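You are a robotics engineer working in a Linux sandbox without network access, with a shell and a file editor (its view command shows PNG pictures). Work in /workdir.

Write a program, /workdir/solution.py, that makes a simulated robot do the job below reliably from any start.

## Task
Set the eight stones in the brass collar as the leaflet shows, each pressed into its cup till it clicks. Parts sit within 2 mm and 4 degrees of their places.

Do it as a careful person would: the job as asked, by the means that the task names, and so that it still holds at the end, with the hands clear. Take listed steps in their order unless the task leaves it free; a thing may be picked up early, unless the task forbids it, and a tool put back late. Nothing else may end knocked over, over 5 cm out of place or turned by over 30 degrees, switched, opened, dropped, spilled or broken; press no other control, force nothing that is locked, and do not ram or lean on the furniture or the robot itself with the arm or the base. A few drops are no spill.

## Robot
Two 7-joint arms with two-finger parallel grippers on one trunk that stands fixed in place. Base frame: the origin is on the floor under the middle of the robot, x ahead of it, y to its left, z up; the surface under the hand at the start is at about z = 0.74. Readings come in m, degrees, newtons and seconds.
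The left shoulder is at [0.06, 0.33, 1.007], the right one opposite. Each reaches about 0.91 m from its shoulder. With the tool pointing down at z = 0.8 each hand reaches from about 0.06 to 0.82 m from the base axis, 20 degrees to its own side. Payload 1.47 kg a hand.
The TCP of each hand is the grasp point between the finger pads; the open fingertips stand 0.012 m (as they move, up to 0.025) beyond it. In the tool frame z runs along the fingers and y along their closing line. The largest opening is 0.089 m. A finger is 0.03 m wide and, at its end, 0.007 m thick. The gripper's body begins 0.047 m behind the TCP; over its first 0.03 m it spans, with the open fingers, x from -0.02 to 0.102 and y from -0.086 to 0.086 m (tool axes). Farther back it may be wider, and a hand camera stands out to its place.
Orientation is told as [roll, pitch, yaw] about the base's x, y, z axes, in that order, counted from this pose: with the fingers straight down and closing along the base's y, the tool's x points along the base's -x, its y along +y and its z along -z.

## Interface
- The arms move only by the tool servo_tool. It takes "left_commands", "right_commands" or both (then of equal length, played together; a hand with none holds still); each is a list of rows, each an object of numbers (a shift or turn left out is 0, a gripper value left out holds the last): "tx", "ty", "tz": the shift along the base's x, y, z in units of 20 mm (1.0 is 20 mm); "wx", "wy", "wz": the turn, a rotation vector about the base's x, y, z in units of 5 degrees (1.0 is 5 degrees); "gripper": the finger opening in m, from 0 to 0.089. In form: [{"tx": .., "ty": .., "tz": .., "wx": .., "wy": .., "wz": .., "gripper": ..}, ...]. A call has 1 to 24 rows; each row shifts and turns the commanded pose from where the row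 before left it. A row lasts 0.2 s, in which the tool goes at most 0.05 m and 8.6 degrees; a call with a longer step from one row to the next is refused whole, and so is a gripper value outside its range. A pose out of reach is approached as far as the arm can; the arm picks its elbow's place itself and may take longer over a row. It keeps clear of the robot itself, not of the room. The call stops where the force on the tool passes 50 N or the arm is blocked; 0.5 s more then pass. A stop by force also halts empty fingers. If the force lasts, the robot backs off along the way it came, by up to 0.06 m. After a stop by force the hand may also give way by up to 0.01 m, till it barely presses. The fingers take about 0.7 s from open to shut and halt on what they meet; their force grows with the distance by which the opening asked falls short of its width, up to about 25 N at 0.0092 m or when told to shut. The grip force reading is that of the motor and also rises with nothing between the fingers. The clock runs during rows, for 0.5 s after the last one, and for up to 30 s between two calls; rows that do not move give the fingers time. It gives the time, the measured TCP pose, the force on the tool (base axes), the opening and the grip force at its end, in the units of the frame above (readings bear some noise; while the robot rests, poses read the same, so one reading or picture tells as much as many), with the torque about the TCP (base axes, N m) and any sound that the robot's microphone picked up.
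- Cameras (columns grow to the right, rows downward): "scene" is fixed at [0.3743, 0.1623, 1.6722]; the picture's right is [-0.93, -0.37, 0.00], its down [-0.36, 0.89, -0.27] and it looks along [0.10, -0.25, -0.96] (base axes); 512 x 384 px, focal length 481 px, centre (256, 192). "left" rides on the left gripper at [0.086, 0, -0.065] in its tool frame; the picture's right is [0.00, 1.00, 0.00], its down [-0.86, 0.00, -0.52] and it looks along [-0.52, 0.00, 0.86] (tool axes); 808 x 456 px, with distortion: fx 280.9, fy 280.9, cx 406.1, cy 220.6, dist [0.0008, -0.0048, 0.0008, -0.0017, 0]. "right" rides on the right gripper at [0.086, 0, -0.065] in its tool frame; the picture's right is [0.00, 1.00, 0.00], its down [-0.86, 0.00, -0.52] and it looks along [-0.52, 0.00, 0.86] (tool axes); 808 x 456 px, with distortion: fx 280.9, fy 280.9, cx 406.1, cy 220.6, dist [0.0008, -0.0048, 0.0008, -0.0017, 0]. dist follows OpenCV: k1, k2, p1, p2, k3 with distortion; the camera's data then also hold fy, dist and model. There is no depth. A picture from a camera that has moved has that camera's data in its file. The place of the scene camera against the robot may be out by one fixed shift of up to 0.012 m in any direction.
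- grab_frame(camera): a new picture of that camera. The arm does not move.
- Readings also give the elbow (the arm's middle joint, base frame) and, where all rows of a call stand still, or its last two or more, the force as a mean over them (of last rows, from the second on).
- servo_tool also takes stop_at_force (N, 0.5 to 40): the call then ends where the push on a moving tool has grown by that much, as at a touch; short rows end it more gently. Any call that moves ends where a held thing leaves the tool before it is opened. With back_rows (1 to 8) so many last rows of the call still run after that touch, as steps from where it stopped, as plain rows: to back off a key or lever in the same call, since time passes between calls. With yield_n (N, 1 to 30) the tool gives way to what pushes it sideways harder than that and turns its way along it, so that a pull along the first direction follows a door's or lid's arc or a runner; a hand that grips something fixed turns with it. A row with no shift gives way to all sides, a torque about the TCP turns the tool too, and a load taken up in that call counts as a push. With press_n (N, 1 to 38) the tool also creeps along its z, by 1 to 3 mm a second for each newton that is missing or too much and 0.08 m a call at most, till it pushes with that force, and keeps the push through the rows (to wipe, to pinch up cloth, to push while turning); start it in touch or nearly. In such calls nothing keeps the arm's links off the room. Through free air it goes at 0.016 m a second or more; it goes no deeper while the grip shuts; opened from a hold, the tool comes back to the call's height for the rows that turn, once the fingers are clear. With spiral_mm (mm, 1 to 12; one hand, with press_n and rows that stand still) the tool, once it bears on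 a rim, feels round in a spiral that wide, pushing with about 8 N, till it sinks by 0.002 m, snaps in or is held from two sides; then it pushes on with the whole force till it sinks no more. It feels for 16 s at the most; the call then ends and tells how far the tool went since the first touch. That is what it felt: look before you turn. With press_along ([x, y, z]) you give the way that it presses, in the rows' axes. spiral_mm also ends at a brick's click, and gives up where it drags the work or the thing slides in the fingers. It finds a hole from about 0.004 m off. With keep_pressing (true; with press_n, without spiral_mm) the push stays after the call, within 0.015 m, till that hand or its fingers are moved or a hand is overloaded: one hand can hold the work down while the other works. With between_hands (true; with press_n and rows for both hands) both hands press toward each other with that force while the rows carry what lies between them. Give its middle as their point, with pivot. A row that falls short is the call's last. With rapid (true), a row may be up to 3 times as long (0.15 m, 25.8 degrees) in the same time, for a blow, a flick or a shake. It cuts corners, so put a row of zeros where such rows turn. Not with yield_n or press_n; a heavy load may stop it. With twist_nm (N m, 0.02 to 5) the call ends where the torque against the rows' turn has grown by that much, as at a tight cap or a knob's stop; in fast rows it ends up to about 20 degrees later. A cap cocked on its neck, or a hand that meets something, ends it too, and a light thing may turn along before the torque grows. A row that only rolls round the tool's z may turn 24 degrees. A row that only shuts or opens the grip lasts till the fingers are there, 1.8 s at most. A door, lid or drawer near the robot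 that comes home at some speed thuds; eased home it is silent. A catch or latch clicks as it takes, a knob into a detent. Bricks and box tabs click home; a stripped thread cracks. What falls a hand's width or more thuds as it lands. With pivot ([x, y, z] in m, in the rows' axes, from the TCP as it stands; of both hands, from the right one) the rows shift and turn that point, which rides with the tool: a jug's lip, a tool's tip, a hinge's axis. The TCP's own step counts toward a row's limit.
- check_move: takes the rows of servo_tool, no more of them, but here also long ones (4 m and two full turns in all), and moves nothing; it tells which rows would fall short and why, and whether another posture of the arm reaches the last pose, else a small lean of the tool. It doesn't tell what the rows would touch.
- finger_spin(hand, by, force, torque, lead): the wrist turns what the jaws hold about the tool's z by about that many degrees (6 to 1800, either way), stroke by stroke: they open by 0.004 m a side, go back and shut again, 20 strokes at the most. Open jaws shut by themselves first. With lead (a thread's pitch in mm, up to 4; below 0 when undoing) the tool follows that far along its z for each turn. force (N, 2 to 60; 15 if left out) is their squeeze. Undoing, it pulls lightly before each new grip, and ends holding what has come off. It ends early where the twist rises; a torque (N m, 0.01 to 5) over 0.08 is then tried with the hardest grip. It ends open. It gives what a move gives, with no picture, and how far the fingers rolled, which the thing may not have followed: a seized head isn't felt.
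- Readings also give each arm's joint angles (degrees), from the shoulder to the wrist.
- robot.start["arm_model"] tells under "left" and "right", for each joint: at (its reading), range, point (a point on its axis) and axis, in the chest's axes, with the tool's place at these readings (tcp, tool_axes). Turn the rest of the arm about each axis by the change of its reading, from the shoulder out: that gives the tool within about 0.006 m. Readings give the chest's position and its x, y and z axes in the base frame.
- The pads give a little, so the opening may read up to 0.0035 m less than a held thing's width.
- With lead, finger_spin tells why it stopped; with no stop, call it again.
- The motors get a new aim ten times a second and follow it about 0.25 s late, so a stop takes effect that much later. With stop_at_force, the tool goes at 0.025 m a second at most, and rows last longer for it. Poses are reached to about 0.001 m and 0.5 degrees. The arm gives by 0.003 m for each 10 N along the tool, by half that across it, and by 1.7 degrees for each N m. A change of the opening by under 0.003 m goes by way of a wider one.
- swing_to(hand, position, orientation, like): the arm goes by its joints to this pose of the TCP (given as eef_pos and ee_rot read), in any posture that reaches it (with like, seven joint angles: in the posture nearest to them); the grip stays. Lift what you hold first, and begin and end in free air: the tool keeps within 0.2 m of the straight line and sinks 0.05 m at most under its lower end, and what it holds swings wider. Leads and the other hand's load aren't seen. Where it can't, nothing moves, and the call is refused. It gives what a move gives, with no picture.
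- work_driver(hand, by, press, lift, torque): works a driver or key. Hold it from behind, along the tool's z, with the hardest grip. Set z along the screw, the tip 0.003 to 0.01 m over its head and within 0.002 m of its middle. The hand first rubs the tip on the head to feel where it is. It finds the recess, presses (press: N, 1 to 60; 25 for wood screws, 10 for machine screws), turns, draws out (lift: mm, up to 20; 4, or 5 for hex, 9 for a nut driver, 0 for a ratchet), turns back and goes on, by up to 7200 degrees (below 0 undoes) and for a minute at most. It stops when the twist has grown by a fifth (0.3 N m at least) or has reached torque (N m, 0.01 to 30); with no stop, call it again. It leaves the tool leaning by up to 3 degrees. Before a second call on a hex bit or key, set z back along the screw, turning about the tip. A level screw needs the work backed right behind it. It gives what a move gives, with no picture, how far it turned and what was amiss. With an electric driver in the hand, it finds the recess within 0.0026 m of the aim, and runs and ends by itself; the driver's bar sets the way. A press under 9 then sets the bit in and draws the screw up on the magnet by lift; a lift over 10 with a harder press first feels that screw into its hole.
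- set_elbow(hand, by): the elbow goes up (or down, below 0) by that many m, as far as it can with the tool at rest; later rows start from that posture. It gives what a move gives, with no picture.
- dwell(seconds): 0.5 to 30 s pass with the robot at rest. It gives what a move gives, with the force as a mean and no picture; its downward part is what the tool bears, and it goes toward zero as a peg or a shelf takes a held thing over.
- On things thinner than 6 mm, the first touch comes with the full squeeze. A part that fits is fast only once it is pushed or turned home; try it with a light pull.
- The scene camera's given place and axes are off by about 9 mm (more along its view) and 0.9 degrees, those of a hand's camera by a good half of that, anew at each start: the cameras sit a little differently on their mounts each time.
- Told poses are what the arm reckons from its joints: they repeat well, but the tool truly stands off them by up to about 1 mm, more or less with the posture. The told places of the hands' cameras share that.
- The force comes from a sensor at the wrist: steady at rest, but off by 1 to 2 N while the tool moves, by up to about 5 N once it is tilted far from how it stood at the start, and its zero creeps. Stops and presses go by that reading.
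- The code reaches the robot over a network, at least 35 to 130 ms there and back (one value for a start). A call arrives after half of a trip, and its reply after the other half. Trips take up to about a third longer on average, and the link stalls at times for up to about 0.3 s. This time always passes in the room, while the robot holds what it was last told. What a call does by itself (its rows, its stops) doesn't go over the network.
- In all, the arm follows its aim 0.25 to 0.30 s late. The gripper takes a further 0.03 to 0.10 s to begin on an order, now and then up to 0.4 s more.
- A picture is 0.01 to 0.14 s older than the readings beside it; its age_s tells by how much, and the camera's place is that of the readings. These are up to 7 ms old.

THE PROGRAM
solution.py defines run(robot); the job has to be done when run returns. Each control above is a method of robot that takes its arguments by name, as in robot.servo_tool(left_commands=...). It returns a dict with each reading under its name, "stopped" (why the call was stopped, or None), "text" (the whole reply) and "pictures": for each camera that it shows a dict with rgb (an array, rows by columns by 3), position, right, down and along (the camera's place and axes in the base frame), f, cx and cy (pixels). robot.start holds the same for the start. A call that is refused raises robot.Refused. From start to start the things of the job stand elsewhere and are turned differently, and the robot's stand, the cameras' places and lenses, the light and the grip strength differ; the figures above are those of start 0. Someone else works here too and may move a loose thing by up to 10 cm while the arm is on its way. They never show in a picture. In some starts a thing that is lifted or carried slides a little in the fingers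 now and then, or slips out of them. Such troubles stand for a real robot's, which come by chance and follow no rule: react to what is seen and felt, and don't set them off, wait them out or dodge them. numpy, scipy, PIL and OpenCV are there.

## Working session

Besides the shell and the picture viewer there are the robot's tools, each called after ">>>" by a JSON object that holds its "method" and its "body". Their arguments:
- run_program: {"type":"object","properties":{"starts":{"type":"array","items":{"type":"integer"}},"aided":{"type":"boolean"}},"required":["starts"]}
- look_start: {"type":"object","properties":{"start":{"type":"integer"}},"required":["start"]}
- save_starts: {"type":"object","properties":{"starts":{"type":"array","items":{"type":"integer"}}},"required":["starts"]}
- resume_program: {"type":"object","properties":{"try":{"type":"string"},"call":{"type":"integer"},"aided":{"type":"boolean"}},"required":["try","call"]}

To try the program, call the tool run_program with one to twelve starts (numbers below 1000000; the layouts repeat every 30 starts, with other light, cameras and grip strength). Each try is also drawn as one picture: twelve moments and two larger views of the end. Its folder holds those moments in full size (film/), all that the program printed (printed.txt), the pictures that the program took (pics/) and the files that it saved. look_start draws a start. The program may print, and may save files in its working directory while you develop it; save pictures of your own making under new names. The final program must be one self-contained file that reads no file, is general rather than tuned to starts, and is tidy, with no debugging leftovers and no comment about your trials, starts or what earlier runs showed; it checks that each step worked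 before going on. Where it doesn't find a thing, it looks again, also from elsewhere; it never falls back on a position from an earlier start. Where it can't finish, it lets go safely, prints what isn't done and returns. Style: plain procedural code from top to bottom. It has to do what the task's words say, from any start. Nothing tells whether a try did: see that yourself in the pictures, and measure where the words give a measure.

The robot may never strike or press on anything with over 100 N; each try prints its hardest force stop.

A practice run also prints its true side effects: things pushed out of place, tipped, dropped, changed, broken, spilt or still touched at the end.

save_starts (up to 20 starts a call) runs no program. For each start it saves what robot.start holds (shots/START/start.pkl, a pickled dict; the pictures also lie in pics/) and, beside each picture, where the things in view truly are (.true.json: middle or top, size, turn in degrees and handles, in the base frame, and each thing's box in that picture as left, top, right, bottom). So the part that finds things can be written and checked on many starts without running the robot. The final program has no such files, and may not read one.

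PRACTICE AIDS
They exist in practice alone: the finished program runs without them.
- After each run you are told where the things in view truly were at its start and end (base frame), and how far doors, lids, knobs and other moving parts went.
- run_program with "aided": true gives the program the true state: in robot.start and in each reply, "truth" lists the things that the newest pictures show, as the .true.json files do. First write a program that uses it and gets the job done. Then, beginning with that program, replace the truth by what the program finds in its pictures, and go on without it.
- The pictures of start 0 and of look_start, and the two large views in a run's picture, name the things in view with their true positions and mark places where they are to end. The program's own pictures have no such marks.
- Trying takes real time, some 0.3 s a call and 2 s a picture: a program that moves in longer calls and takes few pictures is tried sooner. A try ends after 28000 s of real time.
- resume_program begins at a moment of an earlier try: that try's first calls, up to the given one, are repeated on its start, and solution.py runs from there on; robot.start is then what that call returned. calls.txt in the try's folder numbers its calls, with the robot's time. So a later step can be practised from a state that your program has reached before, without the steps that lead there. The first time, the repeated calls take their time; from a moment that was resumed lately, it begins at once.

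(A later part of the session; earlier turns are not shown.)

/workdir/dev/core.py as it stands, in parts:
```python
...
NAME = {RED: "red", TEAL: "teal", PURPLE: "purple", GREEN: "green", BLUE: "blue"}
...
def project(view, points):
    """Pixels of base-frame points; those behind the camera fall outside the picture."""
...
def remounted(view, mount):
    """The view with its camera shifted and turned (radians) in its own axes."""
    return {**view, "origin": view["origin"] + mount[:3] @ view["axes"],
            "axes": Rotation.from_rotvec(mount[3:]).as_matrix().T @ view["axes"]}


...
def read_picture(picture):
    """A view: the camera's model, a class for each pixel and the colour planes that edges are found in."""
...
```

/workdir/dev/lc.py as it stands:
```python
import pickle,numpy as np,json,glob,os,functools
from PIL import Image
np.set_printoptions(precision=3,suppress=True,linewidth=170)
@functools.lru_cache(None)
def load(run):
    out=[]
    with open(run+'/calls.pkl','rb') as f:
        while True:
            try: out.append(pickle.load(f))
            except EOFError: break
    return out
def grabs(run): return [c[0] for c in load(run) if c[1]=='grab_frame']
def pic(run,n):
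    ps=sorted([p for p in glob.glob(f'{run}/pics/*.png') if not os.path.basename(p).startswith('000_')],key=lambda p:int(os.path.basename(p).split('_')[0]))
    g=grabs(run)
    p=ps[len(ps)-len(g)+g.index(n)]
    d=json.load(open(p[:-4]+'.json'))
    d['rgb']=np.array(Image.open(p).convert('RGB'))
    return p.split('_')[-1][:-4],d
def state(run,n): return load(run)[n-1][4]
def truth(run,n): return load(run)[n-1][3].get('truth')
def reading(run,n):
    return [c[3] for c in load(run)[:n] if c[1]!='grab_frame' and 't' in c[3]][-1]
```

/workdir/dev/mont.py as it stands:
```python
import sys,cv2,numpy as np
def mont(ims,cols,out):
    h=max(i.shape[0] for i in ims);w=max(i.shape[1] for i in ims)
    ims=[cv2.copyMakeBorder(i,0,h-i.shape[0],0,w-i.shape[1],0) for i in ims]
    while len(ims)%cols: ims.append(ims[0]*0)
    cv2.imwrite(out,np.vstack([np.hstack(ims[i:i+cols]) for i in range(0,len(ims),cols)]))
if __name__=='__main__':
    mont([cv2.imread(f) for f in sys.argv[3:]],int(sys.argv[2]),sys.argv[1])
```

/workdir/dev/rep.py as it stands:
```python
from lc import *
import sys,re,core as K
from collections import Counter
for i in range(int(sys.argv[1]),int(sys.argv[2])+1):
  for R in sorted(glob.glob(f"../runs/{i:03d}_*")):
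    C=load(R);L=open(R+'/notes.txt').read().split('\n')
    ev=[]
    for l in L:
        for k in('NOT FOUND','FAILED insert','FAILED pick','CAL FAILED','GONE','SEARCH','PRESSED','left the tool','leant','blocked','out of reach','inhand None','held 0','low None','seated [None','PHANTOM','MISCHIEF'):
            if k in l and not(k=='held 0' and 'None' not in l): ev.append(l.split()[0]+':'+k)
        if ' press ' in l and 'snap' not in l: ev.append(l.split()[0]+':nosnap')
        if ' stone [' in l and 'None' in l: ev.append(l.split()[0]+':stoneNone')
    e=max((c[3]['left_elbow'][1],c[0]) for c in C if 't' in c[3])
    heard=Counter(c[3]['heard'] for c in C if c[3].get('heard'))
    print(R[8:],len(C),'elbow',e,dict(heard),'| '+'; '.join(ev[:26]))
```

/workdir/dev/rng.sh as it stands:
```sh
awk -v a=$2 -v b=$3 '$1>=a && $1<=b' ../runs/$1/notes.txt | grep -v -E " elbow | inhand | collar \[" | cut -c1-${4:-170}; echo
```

>>> {"method": "run_program", "body": {"starts": [72,73,74,75,76,77,78,79,80,81,82,83]}}

```text
start 72: the program ran to its end; ended at 427 s after 346 calls; force stops 0; side effects: none; picture: runs/022_start72/film.png
truly, at the start (base frame, m): brass collar middle [0.599, 0.015, 0.743], turned -124.0 degrees; red carnelian stone middle [0.437, -0.05, 0.748], turned 155.0 degrees; teal turquoise stone middle [0.543, 0.336, 0.747], turned 176.0 degrees; teal turquoise stone middle [0.423, -0.154, 0.747], turned 30.0 degrees; purple amethyst stone middle [0.41, -0.299, 0.747], turned -22.0 degrees; purple amethyst stone middle [0.626, 0.194, 0.747], turned -113.0 degrees; green malachite stone middle [0.48, 0.221, 0.746], turned -117.0 degrees; green malachite stone middle [0.588, -0.162, 0.746], turned -49.0 degrees; blue lapis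 stone middle [0.518, 0.195, 0.747], turned 136.0 degrees
truly, at the end (base frame, m): brass collar middle [0.599, 0.014, 0.743], turned -124.0 degrees; red carnelian stone middle [0.556, 0.043, 0.75], turned 157.0 degrees; teal turquoise stone middle [0.579, 0.066, 0.749], turned 151.0 degrees; teal turquoise stone middle [0.544, 0.013, 0.749], turned -29.0 degrees; purple amethyst stone middle [0.542, -0.015, 0.749], turned -48.0 degrees; purple amethyst stone middle [0.605, 0.078, 0.749], turned -142.0 degrees; green malachite stone middle [0.628, 0.081, 0.749], turned -141.0 degrees; green malachite stone middle [0.548, -0.038, 0.749], turned -47.0 degrees; blue lapis stone middle [0.53, 0.061, 0.749], turned -141.0 degrees
All eight stones have clicked into their cups.

start 73: the program ran to its end; ended at 515 s after 416 calls; force stops 0; side effects: none; picture: runs/022_start73/film.png
truly, at the start (base frame, m): brass collar middle [0.486, 0.017, 0.743], turned 0.0 degrees; red carnelian stone middle [0.49, -0.263, 0.748], turned 94.0 degrees; teal turquoise stone middle [0.7, 0.314, 0.747], turned 163.0 degrees; teal turquoise stone middle [0.571, -0.334, 0.747], turned -90.0 degrees; purple amethyst stone middle [0.657, -0.22, 0.747], turned 1.0 degrees; purple amethyst stone middle [0.337, 0.103, 0.747], turned 75.0 degrees; green malachite stone middle [0.619, 0.061, 0.746], turned -20.0 degrees; green malachite stone middle [0.484, -0.205, 0.746], turned -58.0 degrees; blue lapis stone middle [0.48, 0.22, 0.747], turned -83.0 degrees; leaflet middle [0.779, 0.036, 0.873], turned -87.0 degrees; chipped bead middle [0.5, -0.57, 0.758], turned -90.0 degrees
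truly, at the end (base frame, m): brass collar middle [0.485, 0.016, 0.743], turned 0.0 degrees; red carnelian stone middle [0.485, -0.036, 0.75], turned 117.0 degrees; teal turquoise stone middle [0.516, -0.03, 0.749], turned -113.0 degrees; teal turquoise stone middle [0.453, -0.03, 0.749], turned -42.0 degrees; purple amethyst stone middle [0.429, -0.016, 0.749], turned 80.0 degrees; purple amethyst stone middle [0.541, -0.015, 0.749], turned 71.0 degrees; green malachite stone middle [0.556, 0.003, 0.749], turned -108.0 degrees; green malachite stone middle [0.413, 0.002, 0.749], turned -52.0 degrees; blue lapis stone middle [0.485, -0.068, 0.749], turned -57.0 degrees
All eight stones have clicked into their cups.

start 74: the program ran to its end; ended at 480 s after 378 calls; force stops 0; side effects: none; picture: runs/022_start74/film.png
truly, at the start (base frame, m): brass collar middle [0.58, 0.048, 0.743], turned 81.0 degrees; red carnelian stone middle [0.667, -0.092, 0.748], turned 64.0 degrees; teal turquoise stone middle [0.695, 0.23, 0.747], turned -130.0 degrees; teal turquoise stone middle [0.627, -0.296, 0.747], turned 42.0 degrees; purple amethyst stone middle [0.677, -0.246, 0.747], turned 49.0 degrees; purple amethyst stone middle [0.596, 0.362, 0.747], turned -37.0 degrees; green malachite stone middle [0.711, 0.282, 0.746], turned 118.0 degrees; green malachite stone middle [0.44, -0.034, 0.746], turned -41.0 degrees; blue lapis stone middle [0.622, 0.217, 0.747], turned -115.0 degrees
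truly, at the end (base frame, m): brass collar middle [0.582, 0.048, 0.743], turned 81.0 degrees; red carnelian stone middle [0.633, 0.04, 0.75], turned 73.0 degrees; teal turquoise stone middle [0.632, 0.072, 0.749], turned -77.0 degrees; teal turquoise stone middle [0.622, 0.01, 0.749], turned 10.0 degrees; purple amethyst stone middle [0.621, 0.098, 0.749], turned 16.0 degrees; purple amethyst stone middle [0.603, -0.012, 0.749], turned -61.0 degrees; green malachite stone middle [0.606, 0.117, 0.749], turned -173.0 degrees; green malachite stone middle [0.583, -0.025, 0.749], turned -31.0 degrees; blue lapis stone middle [0.664, 0.035, 0.749], turned -175.0 degrees; chipped bead middle [0.6, -0.47, 0.758], turned -90.0 degrees
All eight stones have clicked into their cups.

start 75: the program ran to its end; ended at 696 s after 516 calls; force stops 0; side effects: none; picture: runs/022_start75/film.png
truly, at the start (base frame, m): brass collar middle [0.506, 0.116, 0.743], turned -167.0 degrees; red carnelian stone middle [0.554, -0.088, 0.748], turned 68.0 degrees; teal turquoise stone middle [0.64, 0.225, 0.747], turned 171.0 degrees; teal turquoise stone middle [0.689, -0.012, 0.747], turned -42.0 degrees; purple amethyst stone middle [0.459, -0.158, 0.747], turned 66.0 degrees; purple amethyst stone middle [0.549, 0.308, 0.747], turned 18.0 degrees; green malachite stone middle [0.678, 0.048, 0.746], turned 26.0 degrees; green malachite stone middle [0.721, -0.144, 0.746], turned -83.0 degrees; blue lapis stone middle [0.681, 0.283, 0.747], turned 15.0 degrees; leaflet middle [0.841, 0.143, 0.873], turned -91.0 degrees
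truly, at the end (base frame, m): brass collar middle [0.507, 0.116, 0.743], turned -167.0 degrees; red carnelian stone middle [0.495, 0.166, 0.75], turned 85.0 degrees; teal turquoise stone middle [0.465, 0.153, 0.749], turned 146.0 degrees; teal turquoise stone middle [0.527, 0.168, 0.749], turned -16.0 degrees; purple amethyst stone middle [0.554, 0.159, 0.749], turned -154.0 degrees; purple amethyst stone middle [0.445, 0.134, 0.749], turned -3.0 degrees; green malachite stone middle [0.434, 0.112, 0.749], turned -3.0 degrees; green malachite stone middle [0.566, 0.101, 0.746], turned -176.0 degrees; blue lapis stone middle [0.681, 0.283, 0.747], turned 15.0 degrees; chipped bead middle [0.55, -0.42, 0.758], turned -90.0 degrees; bead board middle [0.55, -0.47, 0.75], turned -90.0 degrees
Stones not set: green, blue

start 76: the program ran to its end; ended at 458 s after 377 calls; force stops 0; side effects: none; picture: runs/022_start76/film.png
truly, at the start (base frame, m): brass collar middle [0.514, -0.007, 0.743], turned -74.0 degrees; red carnelian stone middle [0.576, -0.221, 0.748], turned -59.0 degrees; teal turquoise stone middle [0.544, 0.318, 0.747], turned -124.0 degrees; teal turquoise stone middle [0.423, -0.267, 0.747], turned -25.0 degrees; purple amethyst stone middle [0.617, -0.327, 0.747], turned -15.0 degrees; purple amethyst stone middle [0.525, 0.201, 0.747], turned -11.0 degrees; green malachite stone middle [0.359, 0.015, 0.746], turned -27.0 degrees; green malachite stone middle [0.434, -0.143, 0.746], turned -38.0 degrees; blue lapis stone middle [0.333, 0.1, 0.747], turned 82.0 degrees; leaflet middle [0.754, -0.047, 0.873], turned -91.0 degrees
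truly, at the end (base frame, m): brass collar middle [0.515, -0.007, 0.743], turned -74.0 degrees; red carnelian stone middle [0.465, -0.021, 0.75], turned -48.0 degrees; teal turquoise stone middle [0.462, 0.011, 0.749], turned -107.0 degrees; teal turquoise stone middle [0.48, -0.05, 0.749], turned -25.0 degrees; purple amethyst stone middle [0.5, -0.069, 0.749], turned 33.0 degrees; purple amethyst stone middle [0.47, 0.038, 0.749], turned 8.0 degrees; green malachite stone middle [0.483, 0.059, 0.749], turned -13.0 degrees; green malachite stone middle [0.522, -0.079, 0.749], turned -36.0 degrees; blue lapis stone middle [0.434, -0.03, 0.749], turned 74.0 degrees
All eight stones have clicked into their cups.

start 77: the program ran to its end; ended at 505 s after 382 calls; force stops 0; side effects: none; picture: runs/022_start77/film.png
truly, at the start (base frame, m): brass collar middle [0.651, -0.003, 0.743], turned 77.0 degrees; red carnelian stone middle [0.612, -0.205, 0.748], turned -47.0 degrees; teal turquoise stone middle [0.572, -0.139, 0.747], turned 136.0 degrees; teal turquoise stone middle [0.696, -0.28, 0.747], turned 121.0 degrees; purple amethyst stone middle [0.545, -0.26, 0.747], turned -5.0 degrees; purple amethyst stone middle [0.592, 0.147, 0.747], turned -60.0 degrees; green malachite stone middle [0.689, 0.127, 0.746], turned -148.0 degrees; green malachite stone middle [0.811, 0.064, 0.746], turned -37.0 degrees; blue lapis stone middle [0.602, 0.225, 0.747], turned 5.0 degrees
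truly, at the end (base frame, m): brass collar middle [0.651, -0.003, 0.743], turned 77.0 degrees; red carnelian stone middle [0.702, -0.015, 0.75], turned -133.0 degrees; teal turquoise stone middle [0.703, 0.017, 0.749], turned 63.0 degrees; teal turquoise stone middle [0.689, -0.044, 0.749], turned 84.0 degrees; purple amethyst stone middle [0.669, -0.064, 0.749], turned -73.0 degrees; purple amethyst stone middle [0.694, 0.044, 0.749], turned -5.0 degrees; green malachite stone middle [0.681, 0.064, 0.749], turned -103.0 degrees; green malachite stone middle [0.648, -0.076, 0.749], turned -105.0 degrees; blue lapis stone middle [0.733, -0.022, 0.749], turned 87.0 degrees
All eight stones have clicked into their cups.

start 78: the program ran to its end; ended at 527 s after 417 calls; force stops 0; side effects: none; picture: runs/022_start78/film.png
truly, at the start (base frame, m): brass collar middle [0.456, 0.173, 0.743], turned -150.0 degrees; red carnelian stone middle [0.489, -0.191, 0.748], turned -179.0 degrees; teal turquoise stone middle [0.464, -0.055, 0.747], turned -17.0 degrees; teal turquoise stone middle [0.694, -0.291, 0.747], turned 129.0 degrees; purple amethyst stone middle [0.429, -0.095, 0.747], turned -6.0 degrees; purple amethyst stone middle [0.668, 0.174, 0.747], turned 117.0 degrees; green malachite stone middle [0.663, 0.105, 0.746], turned -75.0 degrees; green malachite stone middle [0.591, -0.137, 0.746], turned -126.0 degrees; blue lapis stone middle [0.672, 0.058, 0.747], turned 169.0 degrees; leaflet middle [0.859, -0.094, 0.873], turned -89.0 degrees; chipped bead middle [0.55, -0.57, 0.758], turned -90.0 degrees
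truly, at the end (base frame, m): brass collar middle [0.455, 0.173, 0.743], turned -150.0 degrees; red carnelian stone middle [0.429, 0.218, 0.75], turned -150.0 degrees; teal turquoise stone middle [0.405, 0.197, 0.749], turned -3.0 degrees; teal turquoise stone middle [0.46, 0.228, 0.749], turned 122.0 degrees; purple amethyst stone middle [0.488, 0.228, 0.749], turned 150.0 degrees; purple amethyst stone middle [0.391, 0.172, 0.749], turned 119.0 degrees; green malachite stone middle [0.386, 0.149, 0.749], turned -70.0 degrees; green malachite stone middle [0.511, 0.22, 0.749], turned -99.0 degrees; blue lapis stone middle [0.413, 0.246, 0.749], turned -127.0 degrees
All eight stones have clicked into their cups.

start 79: the program ran to its end; ended at 502 s after 406 calls; force stops 0; side effects: none; picture: runs/022_start79/film.png
truly, at the start (base frame, m): brass collar middle [0.346, -0.081, 0.743], turned -20.0 degrees; red carnelian stone middle [0.406, -0.242, 0.748], turned -27.0 degrees; teal turquoise stone middle [0.59, 0.115, 0.747], turned 117.0 degrees; teal turquoise stone middle [0.403, -0.307, 0.747], turned 125.0 degrees; purple amethyst stone middle [0.474, -0.245, 0.747], turned -53.0 degrees; purple amethyst stone middle [0.544, 0.279, 0.747], turned 94.0 degrees; green malachite stone middle [0.435, 0.243, 0.746], turned 172.0 degrees; green malachite stone middle [0.313, -0.242, 0.746], turned 95.0 degrees; blue lapis stone middle [0.37, 0.077, 0.747], turned -170.0 degrees; chipped bead middle [0.45, -0.57, 0.758], turned -90.0 degrees; ring mandrel middle [0.85, -0.4, 0.826], turned -90.0 degrees; leaflet middle [0.755, 0.079, 0.873], turned -91.0 degrees
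truly, at the end (base frame, m): brass collar middle [0.346, -0.081, 0.743], turned -20.0 degrees; red carnelian stone middle [0.328, -0.129, 0.75], turned -8.0 degrees; teal turquoise stone middle [0.36, -0.135, 0.749], turned 72.0 degrees; teal turquoise stone middle [0.301, -0.113, 0.749], turned 159.0 degrees; purple amethyst stone middle [0.388, -0.129, 0.749], turned -159.0 degrees; purple amethyst stone middle [0.283, -0.091, 0.749], turned 157.0 degrees; green malachite stone middle [0.274, -0.069, 0.749], turned -159.0 degrees; green malachite stone middle [0.409, -0.118, 0.749], turned 109.0 degrees; blue lapis stone middle [0.317, -0.16, 0.749], turned -143.0 degrees
All eight stones have clicked into their cups.

start 80: the program ran to its end; ended at 447 s after 360 calls; force stops 0; side effects: none; picture: runs/022_start80/film.png
truly, at the start (base frame, m): brass collar middle [0.5, 0.089, 0.743], turned -110.0 degrees; red carnelian stone middle [0.6, -0.273, 0.748], turned -171.0 degrees; teal turquoise stone middle [0.638, 0.307, 0.747], turned 164.0 degrees; teal turquoise stone middle [0.659, -0.008, 0.747], turned 39.0 degrees; purple amethyst stone middle [0.504, -0.19, 0.747], turned -148.0 degrees; purple amethyst stone middle [0.583, -0.063, 0.747], turned -118.0 degrees; green malachite stone middle [0.437, 0.287, 0.746], turned 42.0 degrees; green malachite stone middle [0.552, -0.148, 0.746], turned 146.0 degrees; blue lapis stone middle [0.525, 0.325, 0.747], turned 175.0 degrees; leaflet middle [0.855, -0.038, 0.873], turned -92.0 degrees
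truly, at the end (base frame, m): brass collar middle [0.501, 0.09, 0.743], turned -110.0 degrees; red carnelian stone middle [0.452, 0.107, 0.75], turned -132.0 degrees; teal turquoise stone middle [0.468, 0.135, 0.749], turned 155.0 degrees; teal turquoise stone middle [0.447, 0.075, 0.749], turned 68.0 degrees; purple amethyst stone middle [0.453, 0.047, 0.749], turned -173.0 degrees; purple amethyst stone middle [0.49, 0.153, 0.749], turned -113.0 degrees; green malachite stone middle [0.512, 0.162, 0.749], turned 23.0 degrees; green malachite stone middle [0.464, 0.026, 0.749], turned 153.0 degrees; blue lapis stone middle [0.422, 0.118, 0.749], turned -104.0 degrees; chipped bead middle [0.55, -0.47, 0.758], turned -90.0 degrees
All eight stones have clicked into their cups.

start 81: the program ran to its end; ended at 567 s after 416 calls; force stops 0; side effects: none; picture: runs/022_start81/film.png
truly, at the start (base frame, m): brass collar middle [0.412, -0.017, 0.743], turned 54.0 degrees; red carnelian stone middle [0.586, -0.161, 0.748], turned 144.0 degrees; teal turquoise stone middle [0.627, 0.138, 0.747], turned -58.0 degrees; teal turquoise stone middle [0.392, -0.259, 0.747], turned -91.0 degrees; purple amethyst stone middle [0.348, -0.181, 0.747], turned -64.0 degrees; purple amethyst stone middle [0.65, 0.221, 0.747], turned -20.0 degrees; green malachite stone middle [0.62, 0.291, 0.746], turned 64.0 degrees; green malachite stone middle [0.596, -0.209, 0.746], turned 87.0 degrees; blue lapis stone middle [0.361, 0.165, 0.747], turned 40.0 degrees; chipped bead middle [0.5, -0.52, 0.758], turned -90.0 degrees
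truly, at the end (base frame, m): brass collar middle [0.413, -0.016, 0.743], turned 54.0 degrees; red carnelian stone middle [0.455, -0.047, 0.75], turned 159.0 degrees; teal turquoise stone middle [0.431, -0.068, 0.749], turned -66.0 degrees; teal turquoise stone middle [0.469, -0.018, 0.749], turned -138.0 degrees; purple amethyst stone middle [0.472, 0.011, 0.749], turned -115.0 degrees; purple amethyst stone middle [0.405, -0.079, 0.749], turned -26.0 degrees; green malachite stone middle [0.382, -0.081, 0.748], turned -91.0 degrees; green malachite stone middle [0.467, 0.034, 0.749], turned 89.0 degrees; blue lapis stone middle [0.361, 0.165, 0.747], turned 40.0 degrees
Stones not set: green, blue

start 82: the program ran to its end; ended at 528 s after 445 calls; force stops 0; side effects: none; picture: runs/022_start82/film.png
truly, at the start (base frame, m): brass collar middle [0.38, -0.003, 0.743], turned -26.0 degrees; red carnelian stone middle [0.42, -0.197, 0.748], turned 113.0 degrees; teal turquoise stone middle [0.342, 0.232, 0.747], turned 164.0 degrees; teal turquoise stone middle [0.418, -0.344, 0.747], turned -130.0 degrees; purple amethyst stone middle [0.529, -0.249, 0.747], turned 155.0 degrees; purple amethyst stone middle [0.491, 0.215, 0.747], turned 106.0 degrees; green malachite stone middle [0.364, 0.167, 0.746], turned 76.0 degrees; green malachite stone middle [0.529, 0.059, 0.746], turned -44.0 degrees; blue lapis stone middle [0.677, 0.27, 0.747], turned 77.0 degrees; leaflet middle [0.688, -0.048, 0.873], turned -87.0 degrees
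truly, at the end (base frame, m): brass collar middle [0.379, -0.003, 0.743], turned -26.0 degrees; red carnelian stone middle [0.357, -0.05, 0.75], turned 133.0 degrees; teal turquoise stone middle [0.388, -0.058, 0.749], turned 155.0 degrees; teal turquoise stone middle [0.331, -0.031, 0.749], turned 21.0 degrees; purple amethyst stone middle [0.315, -0.007, 0.749], turned 132.0 degrees; purple amethyst stone middle [0.416, -0.055, 0.749], turned 59.0 degrees; green malachite stone middle [0.438, -0.046, 0.749], turned 59.0 degrees; green malachite stone middle [0.309, 0.016, 0.749], turned -86.0 degrees; blue lapis stone middle [0.343, -0.079, 0.749], turned 102.0 degrees; leaflet middle [0.688, -0.048, 0.873], turned -87.0 degrees
All eight stones have clicked into their cups.

start 83: the program ran to its end; ended at 728 s after 521 calls; force stops 0; side effects: none; picture: runs/022_start83/film.png
truly, at the start (base frame, m): brass collar middle [0.662, 0.092, 0.743], turned 180.0 degrees; red carnelian stone middle [0.562, -0.156, 0.748], turned 154.0 degrees; teal turquoise stone middle [0.614, -0.147, 0.747], turned 43.0 degrees; teal turquoise stone middle [0.765, -0.331, 0.747], turned 102.0 degrees; purple amethyst stone middle [0.676, -0.163, 0.747], turned -32.0 degrees; purple amethyst stone middle [0.814, 0.169, 0.747], turned 178.0 degrees; green malachite stone middle [0.479, 0.047, 0.746], turned -101.0 degrees; green malachite stone middle [0.68, -0.334, 0.746], turned 32.0 degrees; blue lapis stone middle [0.566, 0.232, 0.747], turned -136.0 degrees
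truly, at the end (base frame, m): brass collar middle [0.666, 0.091, 0.743], turned 179.0 degrees; red carnelian stone middle [0.667, 0.143, 0.75], turned 171.0 degrees; teal turquoise stone middle [0.635, 0.137, 0.749], turned 37.0 degrees; teal turquoise stone middle [0.698, 0.136, 0.749], turned -133.0 degrees; purple amethyst stone middle [0.611, 0.123, 0.749], turned -98.0 degrees; purple amethyst stone middle [0.722, 0.121, 0.749], turned 170.0 degrees; green malachite stone middle [0.594, 0.105, 0.749], turned -90.0 degrees; green malachite stone middle [0.738, 0.103, 0.749], turned 176.0 degrees; blue lapis stone middle [0.667, 0.175, 0.749], turned -116.0 degrees
All eight stones have clicked into their cups.
```

```bash
cd /workdir/dev; python3 rep.py 22 22
```

```text
022_start72 346 elbow (0.3671, 1) {'snap': 8} | 
022_start73 416 elbow (0.399, 56) {'snap': 8} | 38:SEARCH; 43:SEARCH; 48:SEARCH; 51:SEARCH; 59:SEARCH; 62:SEARCH; 201:FAILED pick
022_start74 378 elbow (0.477, 1) {'snap': 8} | 294:left the tool; 294:FAILED insert; 298:NOT FOUND
022_start75 516 elbow (0.393, 8) {'snap': 6} | 289:nosnap; 290:nosnap; 291:nosnap; 295:FAILED insert; 428:left the tool; 428:FAILED insert; 443:SEARCH; 447:SEARCH; 451:SEARCH; 454:SEARCH; 461:SEARCH; 464:SEARCH; 471:SEARCH; 475:SEARCH; 477:NOT FOUND; 481:SEARCH; 487:SEARCH; 492:SEARCH; 496:SEARCH; 500:SEARCH; 504:SEARCH; 506:NOT FOUND; 509:SEARCH; 513:SEARCH; 515:NOT FOUND
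022_start76 377 elbow (0.386, 43) {'snap': 8} | 40:GONE; 44:SEARCH
022_start77 382 elbow (0.368, 1) {'snap': 8} | 
022_start78 417 elbow (0.3552, 9) {'snap': 8} | 65:NOT FOUND; 177:NOT FOUND; 186:GONE
022_start79 406 elbow (0.405, 293) {'snap': 8} | 39:SEARCH; 44:SEARCH; 51:SEARCH; 159:left the tool; 159:FAILED insert; 163:NOT FOUND
022_start80 360 elbow (0.452, 1) {'snap': 8} | 
022_start81 416 elbow (0.355, 156) {'snap': 6} | 323:nosnap; 324:nosnap; 325:nosnap; 329:FAILED insert; 344:SEARCH; 348:SEARCH; 353:SEARCH; 356:SEARCH; 363:SEARCH; 366:SEARCH; 373:SEARCH; 375:NOT FOUND; 377:SEARCH; 379:NOT FOUND; 382:SEARCH; 388:SEARCH; 393:SEARCH; 397:SEARCH; 401:SEARCH; 403:NOT FOUND; 405:SEARCH; 407:NOT FOUND; 409:SEARCH; 411:NOT FOUND; 413:SEARCH; 415:NOT FOUND
022_start82 445 elbow (0.3963, 8) {'snap': 8} | 96:left the tool; 96:FAILED insert
022_start83 521 elbow (0.3779, 9) {'snap': 8} | 42:PHANTOM; 221:nosnap; 222:nosnap; 223:nosnap; 227:FAILED insert; 245:PRESSED; 469:nosnap
```

```bash
cd /workdir/dev; sh rng.sh 022_start81 300 358 | grep -v '  ! \|elbow' | cut -c1-150; sh rng.sh 022_start75 268 456 | grep -v '  ! \|elbow\|sag\|low' | cut -c1-150; python3 - <<'E'
from lc import *
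import core as K
for R,a in(('../runs/022_start81',330),('../runs/022_start75',429)):
  for n in [n for n in grabs(R) if n>a][:9]:
    print(n,[(K.NAME[s['kind']][0],(s['foot']*1000).round().tolist(),s.get('axis')) for s in state(R,n)['loose']])
E
rm -f a.png; python3 - <<'E'
from lc import *
import cv2,core as K
from mont import mont
ims=[]
for R,ns,p in(('022_start81',(308,343),(.382,-.081,.748)),('022_start75',(275,310),(.574,.145,.748))):
    R='../runs/'+R
    g=[n for n in grabs(R) if ns[0]<=n<=ns[1]]
    print(g)
    for n in (g+g[-1:])[:8]:
        h,d=pic(R,n);v=K.remounted(K.read_picture(d),state(R,n)['mount'][h]);c=K.project(v,np.array(p))
        if n==g[0]: c=np.array([406,260.])
        im=cv2.getRectSubPix(d['rgb'],(130,130),tuple(c))
        ims.append(cv2.resize(np.clip(im[...,::-1]*1.4,0,255).astype(np.uint8),None,fx=2.4,fy=2.4,interpolation=cv2.INTER_CUBIC))
mont(ims,4,'a.png')
E
```

```text
300 low [0.51 0.682 0.137] 0.58 0.733
301 sag left -0.141 -15.0 [0. 0. 0.4]
306 held 0.014 [-9.1 1.5 30.8] [-0.21 1.5 -0.056] 0.688 0.383
323 press 0.003  [-0.028 -0.021 -0.539] [-1.2 1.6 5.5]
324 press 0.006  [0.072 -0.121 -0.639] [-3.1 3.7 11.5]
325 press 0.009  [0.172 -0.221 -0.639] [-5.1 6.1 17.8]
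329 FAILED insert missed
333 PLAN green left None [0. -0.011 0.007 2.5] 5.3 [0.373 -0.085 0.772 17.1 0.] [0.39 -0.005 0.772 24.9 0.]
342 lie [[[0. 0. 1.0] 0.842 2.6 0.842] [[-0.105 -0.995 0.] 0.816 0.361 0.816]] 0.792
344 SEARCH left [0.45 0.2 1.1 5.0 0.]
348 SEARCH right [0.45 -0.2 1.1 -5.0 0.]
353 SEARCH left [0.439 -0.019 0.83 5.7 0.]
356 SEARCH left [0.409 -0.003 0.83 120.7 0.]

278 held 0.014 [-6.4 -0.044 29.4] [-0.05 -0.079 0.] 0.617 0.8
289 press 0.003  [0.839 -0.383 -0.949] [-1.9 0.5 5.0]
290 press 0.006  [0.839 -0.483 -1.0] [-3.3 1.8 11.0]
291 press 0.009  [0.939 -0.583 -1.1] [-6.0 3.1 17.8]
295 FAILED insert missed
299 PLAN green left None [0. -0.011 0.007 2.5] 5.3 [0.427 0.107 0.772 39.2 0.] [0.491 0.073 0.772 39.4 0.]
309 lie [[[0. 0. 1.0] 0.552 3.0 0.552] [[0.309 0.951 0.] 0.524 2.2 0.524]] 0.861
309 PLAN green left None [0. -0.011 0.005 1.5] 4.3 [0.431 0.102 0.772 71.8 0.] [0.491 0.073 0.77 39.4 0.]
320 held 0.014 [-10.9 -0.57 29.6] [-0.524 -0.592 0.] 0.625 0.458
330 PLAN green left 5 [0. -0.007 0.005 0.5] 0.598 [0.495 0.076 0.77 39.5 0.] [0.429 0.108 0.772 38.9 0.]
340 lie [[[0. 0. 1.0] 0.173 -0.38 0.211] [[-0. -0. -1.0] 0.205 -2.3 0.438]] 0.953
340 PLAN green left 5 [0. -0.007 0.005 0.5] 0.598 [0.496 0.076 0.77 39.5 0.] [0.429 0.108 0.772 38.9 0.]
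350 held 0.014 [-6.9 0.575 29.7] [0.045 0.711 0.] 0.434 0.917
362 press 0.003 snap [0.046 0.248 -0.148] [-2.7 1.5 7.6]
368 seated [[5 0.208 0.618 0.833]]
368 PLAN green right None [-22.0 -0.006 0.002 1.0] 4.4 [0.719 -0.146 0.771 -83.1 -22.0] [0.582 -0.063 0.771 -53.6 -22.0]
381 lie [[[0. 0. 1.0] 0.186 -0.487 0.235] [[-0. -0. -1.0] 0.209 -2.5 0.459]] 0.85
381 PLAN green right None [-22.0 -0.006 0.002 1.0] 4.4 [0.721 -0.147 0.771 -83.2 -22.0] [0.582 -0.063 0.771 -53.6 -22.0]
392 held 0.014 [-7.9 -0.237 30.5] [0.047 -0.038 0.019] 0.416 0.833
403 PLAN green left 6 [0. -0.007 0.005 0.5] 1.2 [0.574 -0.064 0.77 32.1 0.] [0.577 0.14 0.772 121.3 0.]
415 lie [[[0. 0. 1.0] 0.188 -0.519 0.24] [[-0. -0. -1.0] 0.2 -2.4 0.445]] 0.944
415 PLAN green left 6 [0. -0.007 0.005 0.5] 0.907 [0.575 -0.064 0.77 32.2 0.] [0.577 0.14 0.772 121.3 0.]
425 held 0.014 [-7.2 -0.098 30.1] [0.189 0.278 0.] 0.565 0.883
428 FAILED insert missed
432 PLAN green left None [0. 0. 0.007 2.0] 5.0 [0.564 0.102 0.772 44.7 0.] [0.58 -0.04 0.772 36.6 0.]
442 lie [[[0. 0. 1.0] 0.714 1.4 0.714] [[-0.105 -0.995 0.] 0.597 0.203 0.597]] 0.983
443 SEARCH left [0.45 0.2 1.1 5.0 0.]
447 SEARCH right [0.45 -0.2 1.1 -5.0 0.]
451 SEARCH left [0.524 0.131 0.83 25.1 0.]
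454 SEARCH left [0.491 0.136 0.83 140.1 0.]

333 [('b', [362.0, 166.0, 740.0], None)]
336 [('g', [383.0, -82.0, 740.0], None), ('b', [364.0, 161.0, 740.0], None)]
339 [('g', [384.0, -85.0, 740.0], None), ('b', [362.0, 162.0, 740.0], None)]
342 [('g', [382.0, -80.0, 740.0], None), ('b', [362.0, 162.0, 740.0], None)]
346 [('g', [382.0, -82.0, 740.0], array([-0.105, -0.995,  0.   ])), ('b', [362.0, 162.0, 740.0], None)]
350 [('g', [382.0, -82.0, 740.0], array([-0.105, -0.995,  0.   ])), ('b', [362.0, 162.0, 740.0], None)]
355 [('b', [362.0, 162.0, 740.0], None), ('g', [382.0, -82.0, 740.0], array([-0.105, -0.995,  0.   ]))]
358 [('b', [362.0, 162.0, 740.0], None), ('g', [382.0, -82.0, 740.0], array([-0.105, -0.995,  0.   ]))]
365 [('g', [382.0, -82.0, 740.0], array([-0.105, -0.995,  0.   ])), ('b', [362.0, 162.0, 740.0], None)]
432 [('b', [679.0, 282.0, 740.0], None)]
435 [('g', [564.0, 102.0, 740.0], None), ('b', [679.0, 282.0, 740.0], None)]
439 [('g', [567.0, 104.0, 740.0], None), ('b', [679.0, 282.0, 740.0], None)]
442 [('g', [568.0, 100.0, 740.0], None), ('b', [679.0, 282.0, 740.0], None)]
445 [('g', [567.0, 102.0, 740.0], array([-0.105, -0.995,  0.   ])), ('b', [679.0, 282.0, 740.0], None)]
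449 [('g', [567.0, 102.0, 740.0], array([-0.105, -0.995,  0.   ])), ('b', [679.0, 282.0, 740.0], None)]
453 [('g', [567.0, 102.0, 740.0], array([-0.105, -0.995,  0.   ])), ('b', [679.0, 282.0, 740.0], None)]
456 [('g', [567.0, 102.0, 740.0], array([-0.105, -0.995,  0.   ])), ('b', [679.0, 282.0, 740.0], None)]
463 [('g', [567.0, 102.0, 740.0], array([-0.105, -0.995,  0.   ])), ('b', [679.0, 282.0, 740.0], None)]
[315, 318, 333, 336, 339, 342]
[278, 283, 286, 299, 302, 306, 309]
```

View /workdir/dev/a.png

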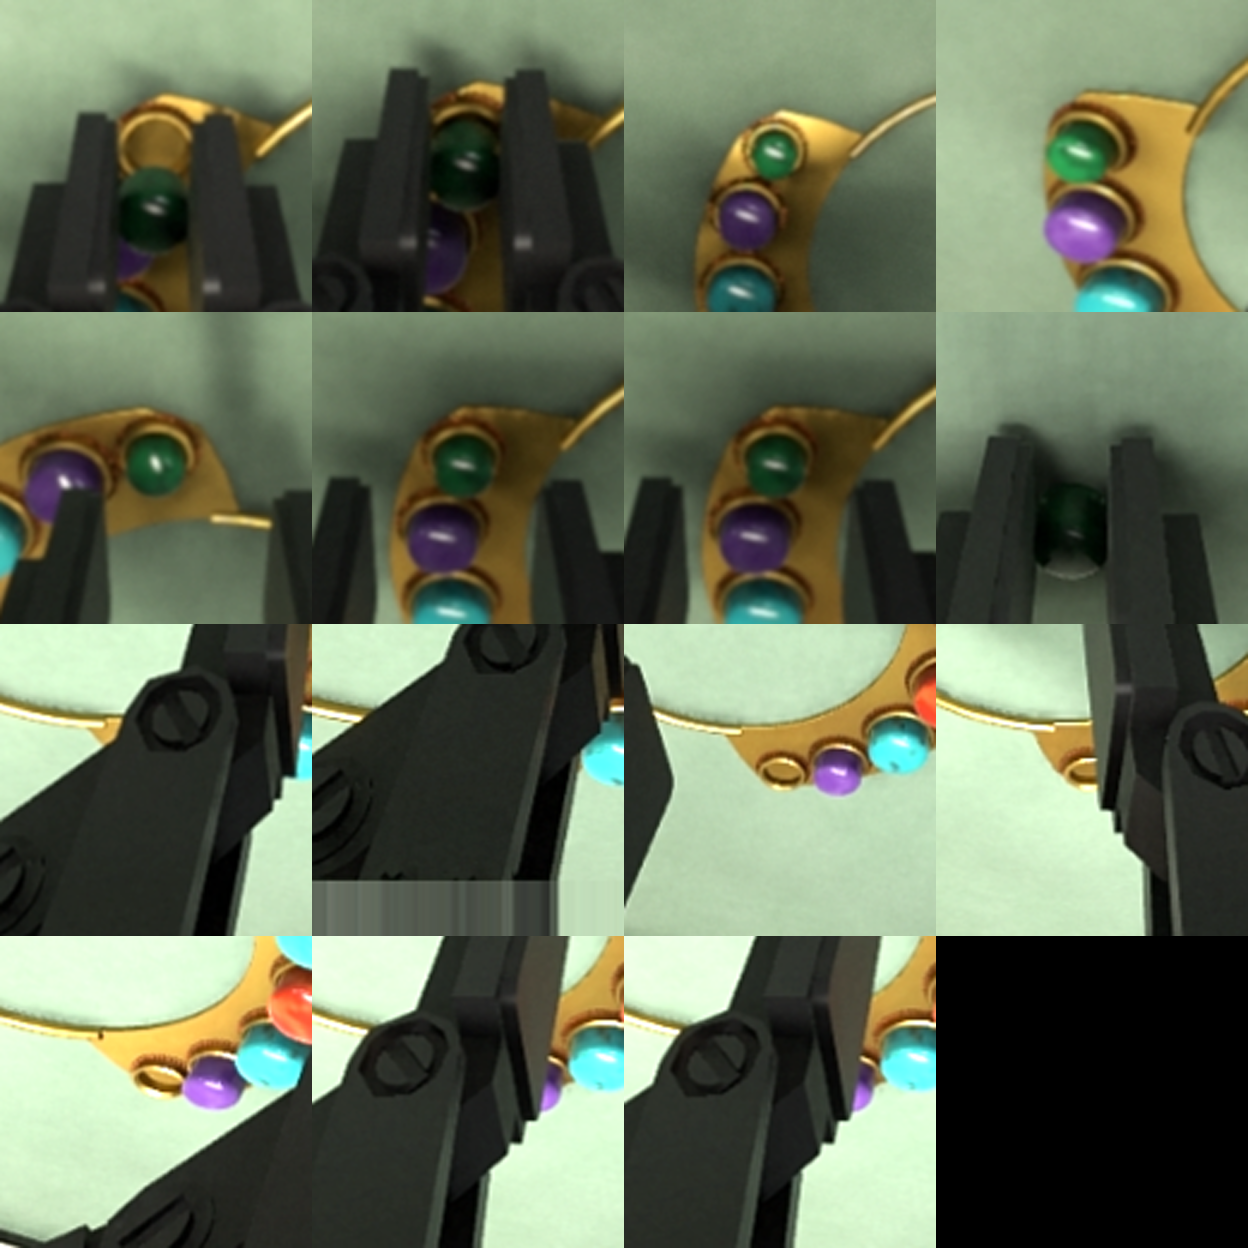

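```bash
cd /workdir/dev; wc -l p*.py; cat build.sh; cat p1.py
```

```text
  162 p1.py
  338 p2.py
  353 p3.py
  454 p4.py
   29 ph.py
 1336 total
cd /workdir/dev
cat p1.py p2.py p3.py p4.py > all.py
(cat all.py; echo; echo "def note(*a): pass") > core.py
if [ "$1" = final ]; then grep -v '# DEV$' all.py > ../solution.py; else (cat all.py; echo; cat devlog.py mis.py; echo "MODE=[$1]"; echo "SPREAD=${2:-0.008}") > ../solution.py; fi
python3 -m py_compile ../solution.py
"""Set the eight stones in the brass collar, in the leaflet's order, each pressed in till it clicks.

Lengths are in metres and angles in degrees, in the base frame, unless a comment says otherwise.
"""
import itertools

import cv2
import numpy as np
from scipy.ndimage import gaussian_filter1d
from scipy.optimize import least_squares
from scipy.spatial.transform import Rotation

UP = np.array([0.0, 0.0, 1.0])
TABLE_Z = 0.74

# Pixel classes and their hues. A tint is (log red/green, log blue/green), counted from the table's.
OTHER, TABLE, PAPER, BRASS, RED, TEAL, PURPLE, GREEN, BLUE, UNSEEN = range(10)
HUES = {BRASS: (-100, -47), RED: (-47, 15), PURPLE: (30, 79), BLUE: (79, 140), TEAL: (160, 195), GREEN: (195, 228)}
WHITE_TINT = (0.14, 0.21)

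# The kit. The collar's frame lies in the middle of its neck ring, with x toward the pendant.
NAME = {RED: "red", TEAL: "teal", PURPLE: "purple", GREEN: "green", BLUE: "blue"}
RADIUS = {RED: 0.013, TEAL: 0.011, PURPLE: 0.009, GREEN: 0.007, BLUE: 0.010}
STONE_WALL = 0.010
DOME_RISE = 0.42
CUPS = [(RED, 0.086, 0.0), (TEAL, 0.086, 21.56), (TEAL, 0.086, -21.56), (PURPLE, 0.086, 40.54),
        (PURPLE, 0.086, -40.54), (GREEN, 0.086, 56.56), (GREEN, 0.086, -56.56), (BLUE, 0.1181, 0.0)]
PLATE_TOP = 0.002
PLATE_WALL = 0.0015
RIM_TOP = 0.0056
NECK_RADIUS = 0.063
WIRE_RADIUS = 0.0018
PENDANT_RADIUS = 0.0152

# How far a guess may be off: of the collar's place (x, y, angle), and of a camera's mount (shift, turn in radians).
ROUGH_PLACE, KNOWN_PLACE = [0.05, 0.05, 30.0], [0.003, 0.003, 0.3]
ROUGH_MOUNT, KNOWN_MOUNT = [0.005] * 3 + [0.01] * 3, [0.0007] * 3 + [0.003] * 3
# The trust that a stone stands on its foot, by what last happened to one of its kind (see fit_lie).
TRUST = {"untouched": 0.3, "touched": 0.0, "jammed": -0.15}

# The leaflet on its stand. Its frame lies in the middle of its lower edge, with x to its back.
LEAFLET_HALF_WIDTH = 0.21
LEAFLET_HEIGHT = 0.265
LEAFLET_SLOPE = 0.53

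# The robot. A hand's pose is (x, y, z, yaw, tilt): the tool is tilted about its closing line, then turned.
SIDE = {"left": 1.0, "right": -1.0}
SHOULDER = np.array([0.06, 0.33, 1.007])
ROBOT_HALF_WIDTH = 0.39
WRIST_BACK = 0.247
WRIST_OFFSET = 0.076
WRIST_REACH = (0.17, 0.636)
REST_POSE = np.array([0.5, 0.28, 1.15, 30.0, 0.0])
FINGER_END = 0.0254
FINGER_HALF_WIDTH = 0.015
FINGER_THICKNESS = 0.0075
WIDE_OPEN = 0.088
# Balls (x, y, z, radius in the tool's frame) that cover the fingers, knuckles, camera and wrist.
HAND_BALLS = np.array([[0.0, 0.02, 0.012, 0.02], [0.0, -0.02, 0.012, 0.02], [0.0, 0.045, -0.04, 0.03],
                       [0.0, -0.045, -0.04, 0.03], [0.09, 0.0, -0.07, 0.028], [0.0, 0.0, -0.11, 0.07],
                       [0.0, 0.0, -0.19, 0.06], [0.0, 0.0, -0.26, 0.07]])

# Grips: the tool's tilt, the stone's place across the fingers, the fingers' height over its foot, a price.
SETTING_GRIPS = [(0.0, 0.0, 0.0048, 0.0), (0.0, 0.007, 0.0048, 0.5), (0.0, -0.007, 0.0048, 0.5),
                 (8.0, 0.007, 0.0044, 1.2), (-8.0, -0.007, 0.0044, 1.2),
                 (15.0, 0.008, 0.0042, 3.0), (-15.0, -0.008, 0.0042, 3.0)]
FETCHING_GRIPS = [(0.0, 0.0, 0.0025, 0.0), (0.0, 0.009, 0.0025, 0.5), (0.0, -0.009, 0.0025, 0.5),
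                  (0.0, 0.0, 0.0047, 1.0), (0.0, 0.011, 0.0047, 1.5), (0.0, -0.011, 0.0047, 1.5),
                  (0.0, 0.0, 0.0067, 2.0), (0.0, 0.011, 0.0067, 2.5), (0.0, -0.011, 0.0067, 2.5),
                  (12.0, 0.005, 0.002, 0.5), (-12.0, -0.005, 0.002, 0.5),
                  (15.0, 0.011, 0.0063, 4.0), (-15.0, -0.011, 0.0063, 4.0),
                  (22.0, 0.006, 0.002, 1.0), (-22.0, -0.006, 0.002, 1.0),
                  (30.0, 0.007, 0.002, 2.0), (-35.0, -0.008, 0.002, 3.0)]
# A fallen stone is taken with a corner of the fingers and put down with the tool tilted far over.
# That turns it from its dome on to its side, and from its side on to its foot.
DOME_DOWN_GRIP = (18.0, -0.007, 0.0015, 0.0)
ON_SIDE_GRIP = (0.0, -0.01, -0.0045, 0.0)  # its height counts from the stone's axis
TIPPED_GRIP = (-62.0, -0.012, 0.001, 0.0)
CRAMPED = 50.0
HOVER_HEIGHT = 0.04
CARRY_HEIGHT = 0.028
PICK_GAP = 0.016
RELEASE_GAP = 0.005


# ---------------------------------------------------------------- geometry

def heading(angle):
    """Level unit vectors at these angles from the x axis."""
    angle = np.radians(angle)
    return np.stack([np.cos(angle), np.sin(angle), np.zeros_like(angle)], axis=-1)


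def unit(vectors):
    return vectors / np.linalg.norm(vectors, axis=-1, keepdims=True)


def level_distance(a, b):
    return np.linalg.norm(np.asarray(a)[..., :2] - np.asarray(b)[..., :2], axis=-1)


def turned(points, angle):
    return np.asarray(points) @ np.array([heading(angle), heading(angle + 90.0), UP])


def to_base(place, points):
    """Points of a thing that lies on the table at place = (x, y, angle)."""
    return turned(points, place[2]) + [place[0], place[1], TABLE_Z]


def to_local(place, points):
    return turned(np.asarray(points) - [place[0], place[1], TABLE_Z], -place[2])


def cup_floor(cup):
    """The middle of a cup's floor in the collar's frame."""
    _, distance, angle = CUPS[cup]
    return distance * heading(angle) + PLATE_TOP * UP


def plate_edge(angles):
    """The outer edge of the collar's plate."""
    square = np.radians(angles)[:, None] ** 2
    return (0.10364 - 0.00892 * square + 0.0026 * square ** 2) * heading(angles)


def plate_end(side):
    """One of the two short edges of the plate, from its outer edge to the neck ring."""
    return np.linspace([0.0378, 0.0797, 0.0], [0.0238, 0.0667, 0.0], 14) * [1.0, side, 1.0]


def collar_curves():
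    """Points on the collar's outline and rims: place, tangent, thickness and cup (-1 on the outline)."""
    top = PLATE_TOP * UP
    curves = [(NECK_RADIUS * heading(np.linspace(60, -60, 44)) + top, 0.0, -1),
              (plate_edge(np.linspace(-55, -11, 24)) + top, 0.0, -1),
              (plate_edge(np.linspace(11, 55, 24)) + top, 0.0, -1),
              (plate_end(1) + top, 0.0, -1),
              (plate_end(-1)[::-1] + top, 0.0, -1),
              (cup_floor(7) + PENDANT_RADIUS * heading(np.linspace(-130, 130, 30)), 0.0, -1)]
    for first, last in ((76, 160), (160, 76), (200, 284), (284, 200)):
        curves.append(((NECK_RADIUS + 0.0006) * heading(np.linspace(first, last, 12)) + top, WIRE_RADIUS, -1))
    for cup, (kind, _, _) in enumerate(CUPS):
        rim = (RADIUS[kind] + 0.0014) * heading(np.arange(0.0, 360.0, 18.0))
        curves.append((cup_floor(cup) + rim + 0.0031 * UP, 0.0, cup))
    return (np.vstack([points for points, _, _ in curves]),
            np.vstack([unit(np.gradient(points, axis=0, edge_order=2)) for points, _, _ in curves]),
            np.concatenate([np.full(len(points), thickness) for points, thickness, _ in curves]),
            np.concatenate([np.full(len(points), cup) for points, _, cup in curves]))


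def stone_hull(kind, axis=UP):
    """Points on a stone whose dome faces along axis, counted from its foot: the spot that it stands over."""
    radius = RADIUS[kind] - 0.0002
    dome = np.radians(np.arange(0.0, 91.0, 10.0))
    profile = [(radius - 0.0006, 0.0), (radius, 0.0006),
               *zip(radius * np.cos(dome), STONE_WALL + DOME_RISE * RADIUS[kind] * np.sin(dome))]
    hull = np.vstack([r * heading(np.arange(0.0, 360.0, 7.5)) + (z - STONE_WALL / 2) * UP for r, z in profile])
    hull = Rotation.from_euler("yz", [np.arccos(np.clip(axis[2], -1, 1)), np.arctan2(axis[1], axis[0])]).apply(hull)
    return hull - hull[:, 2].min() * UP
```

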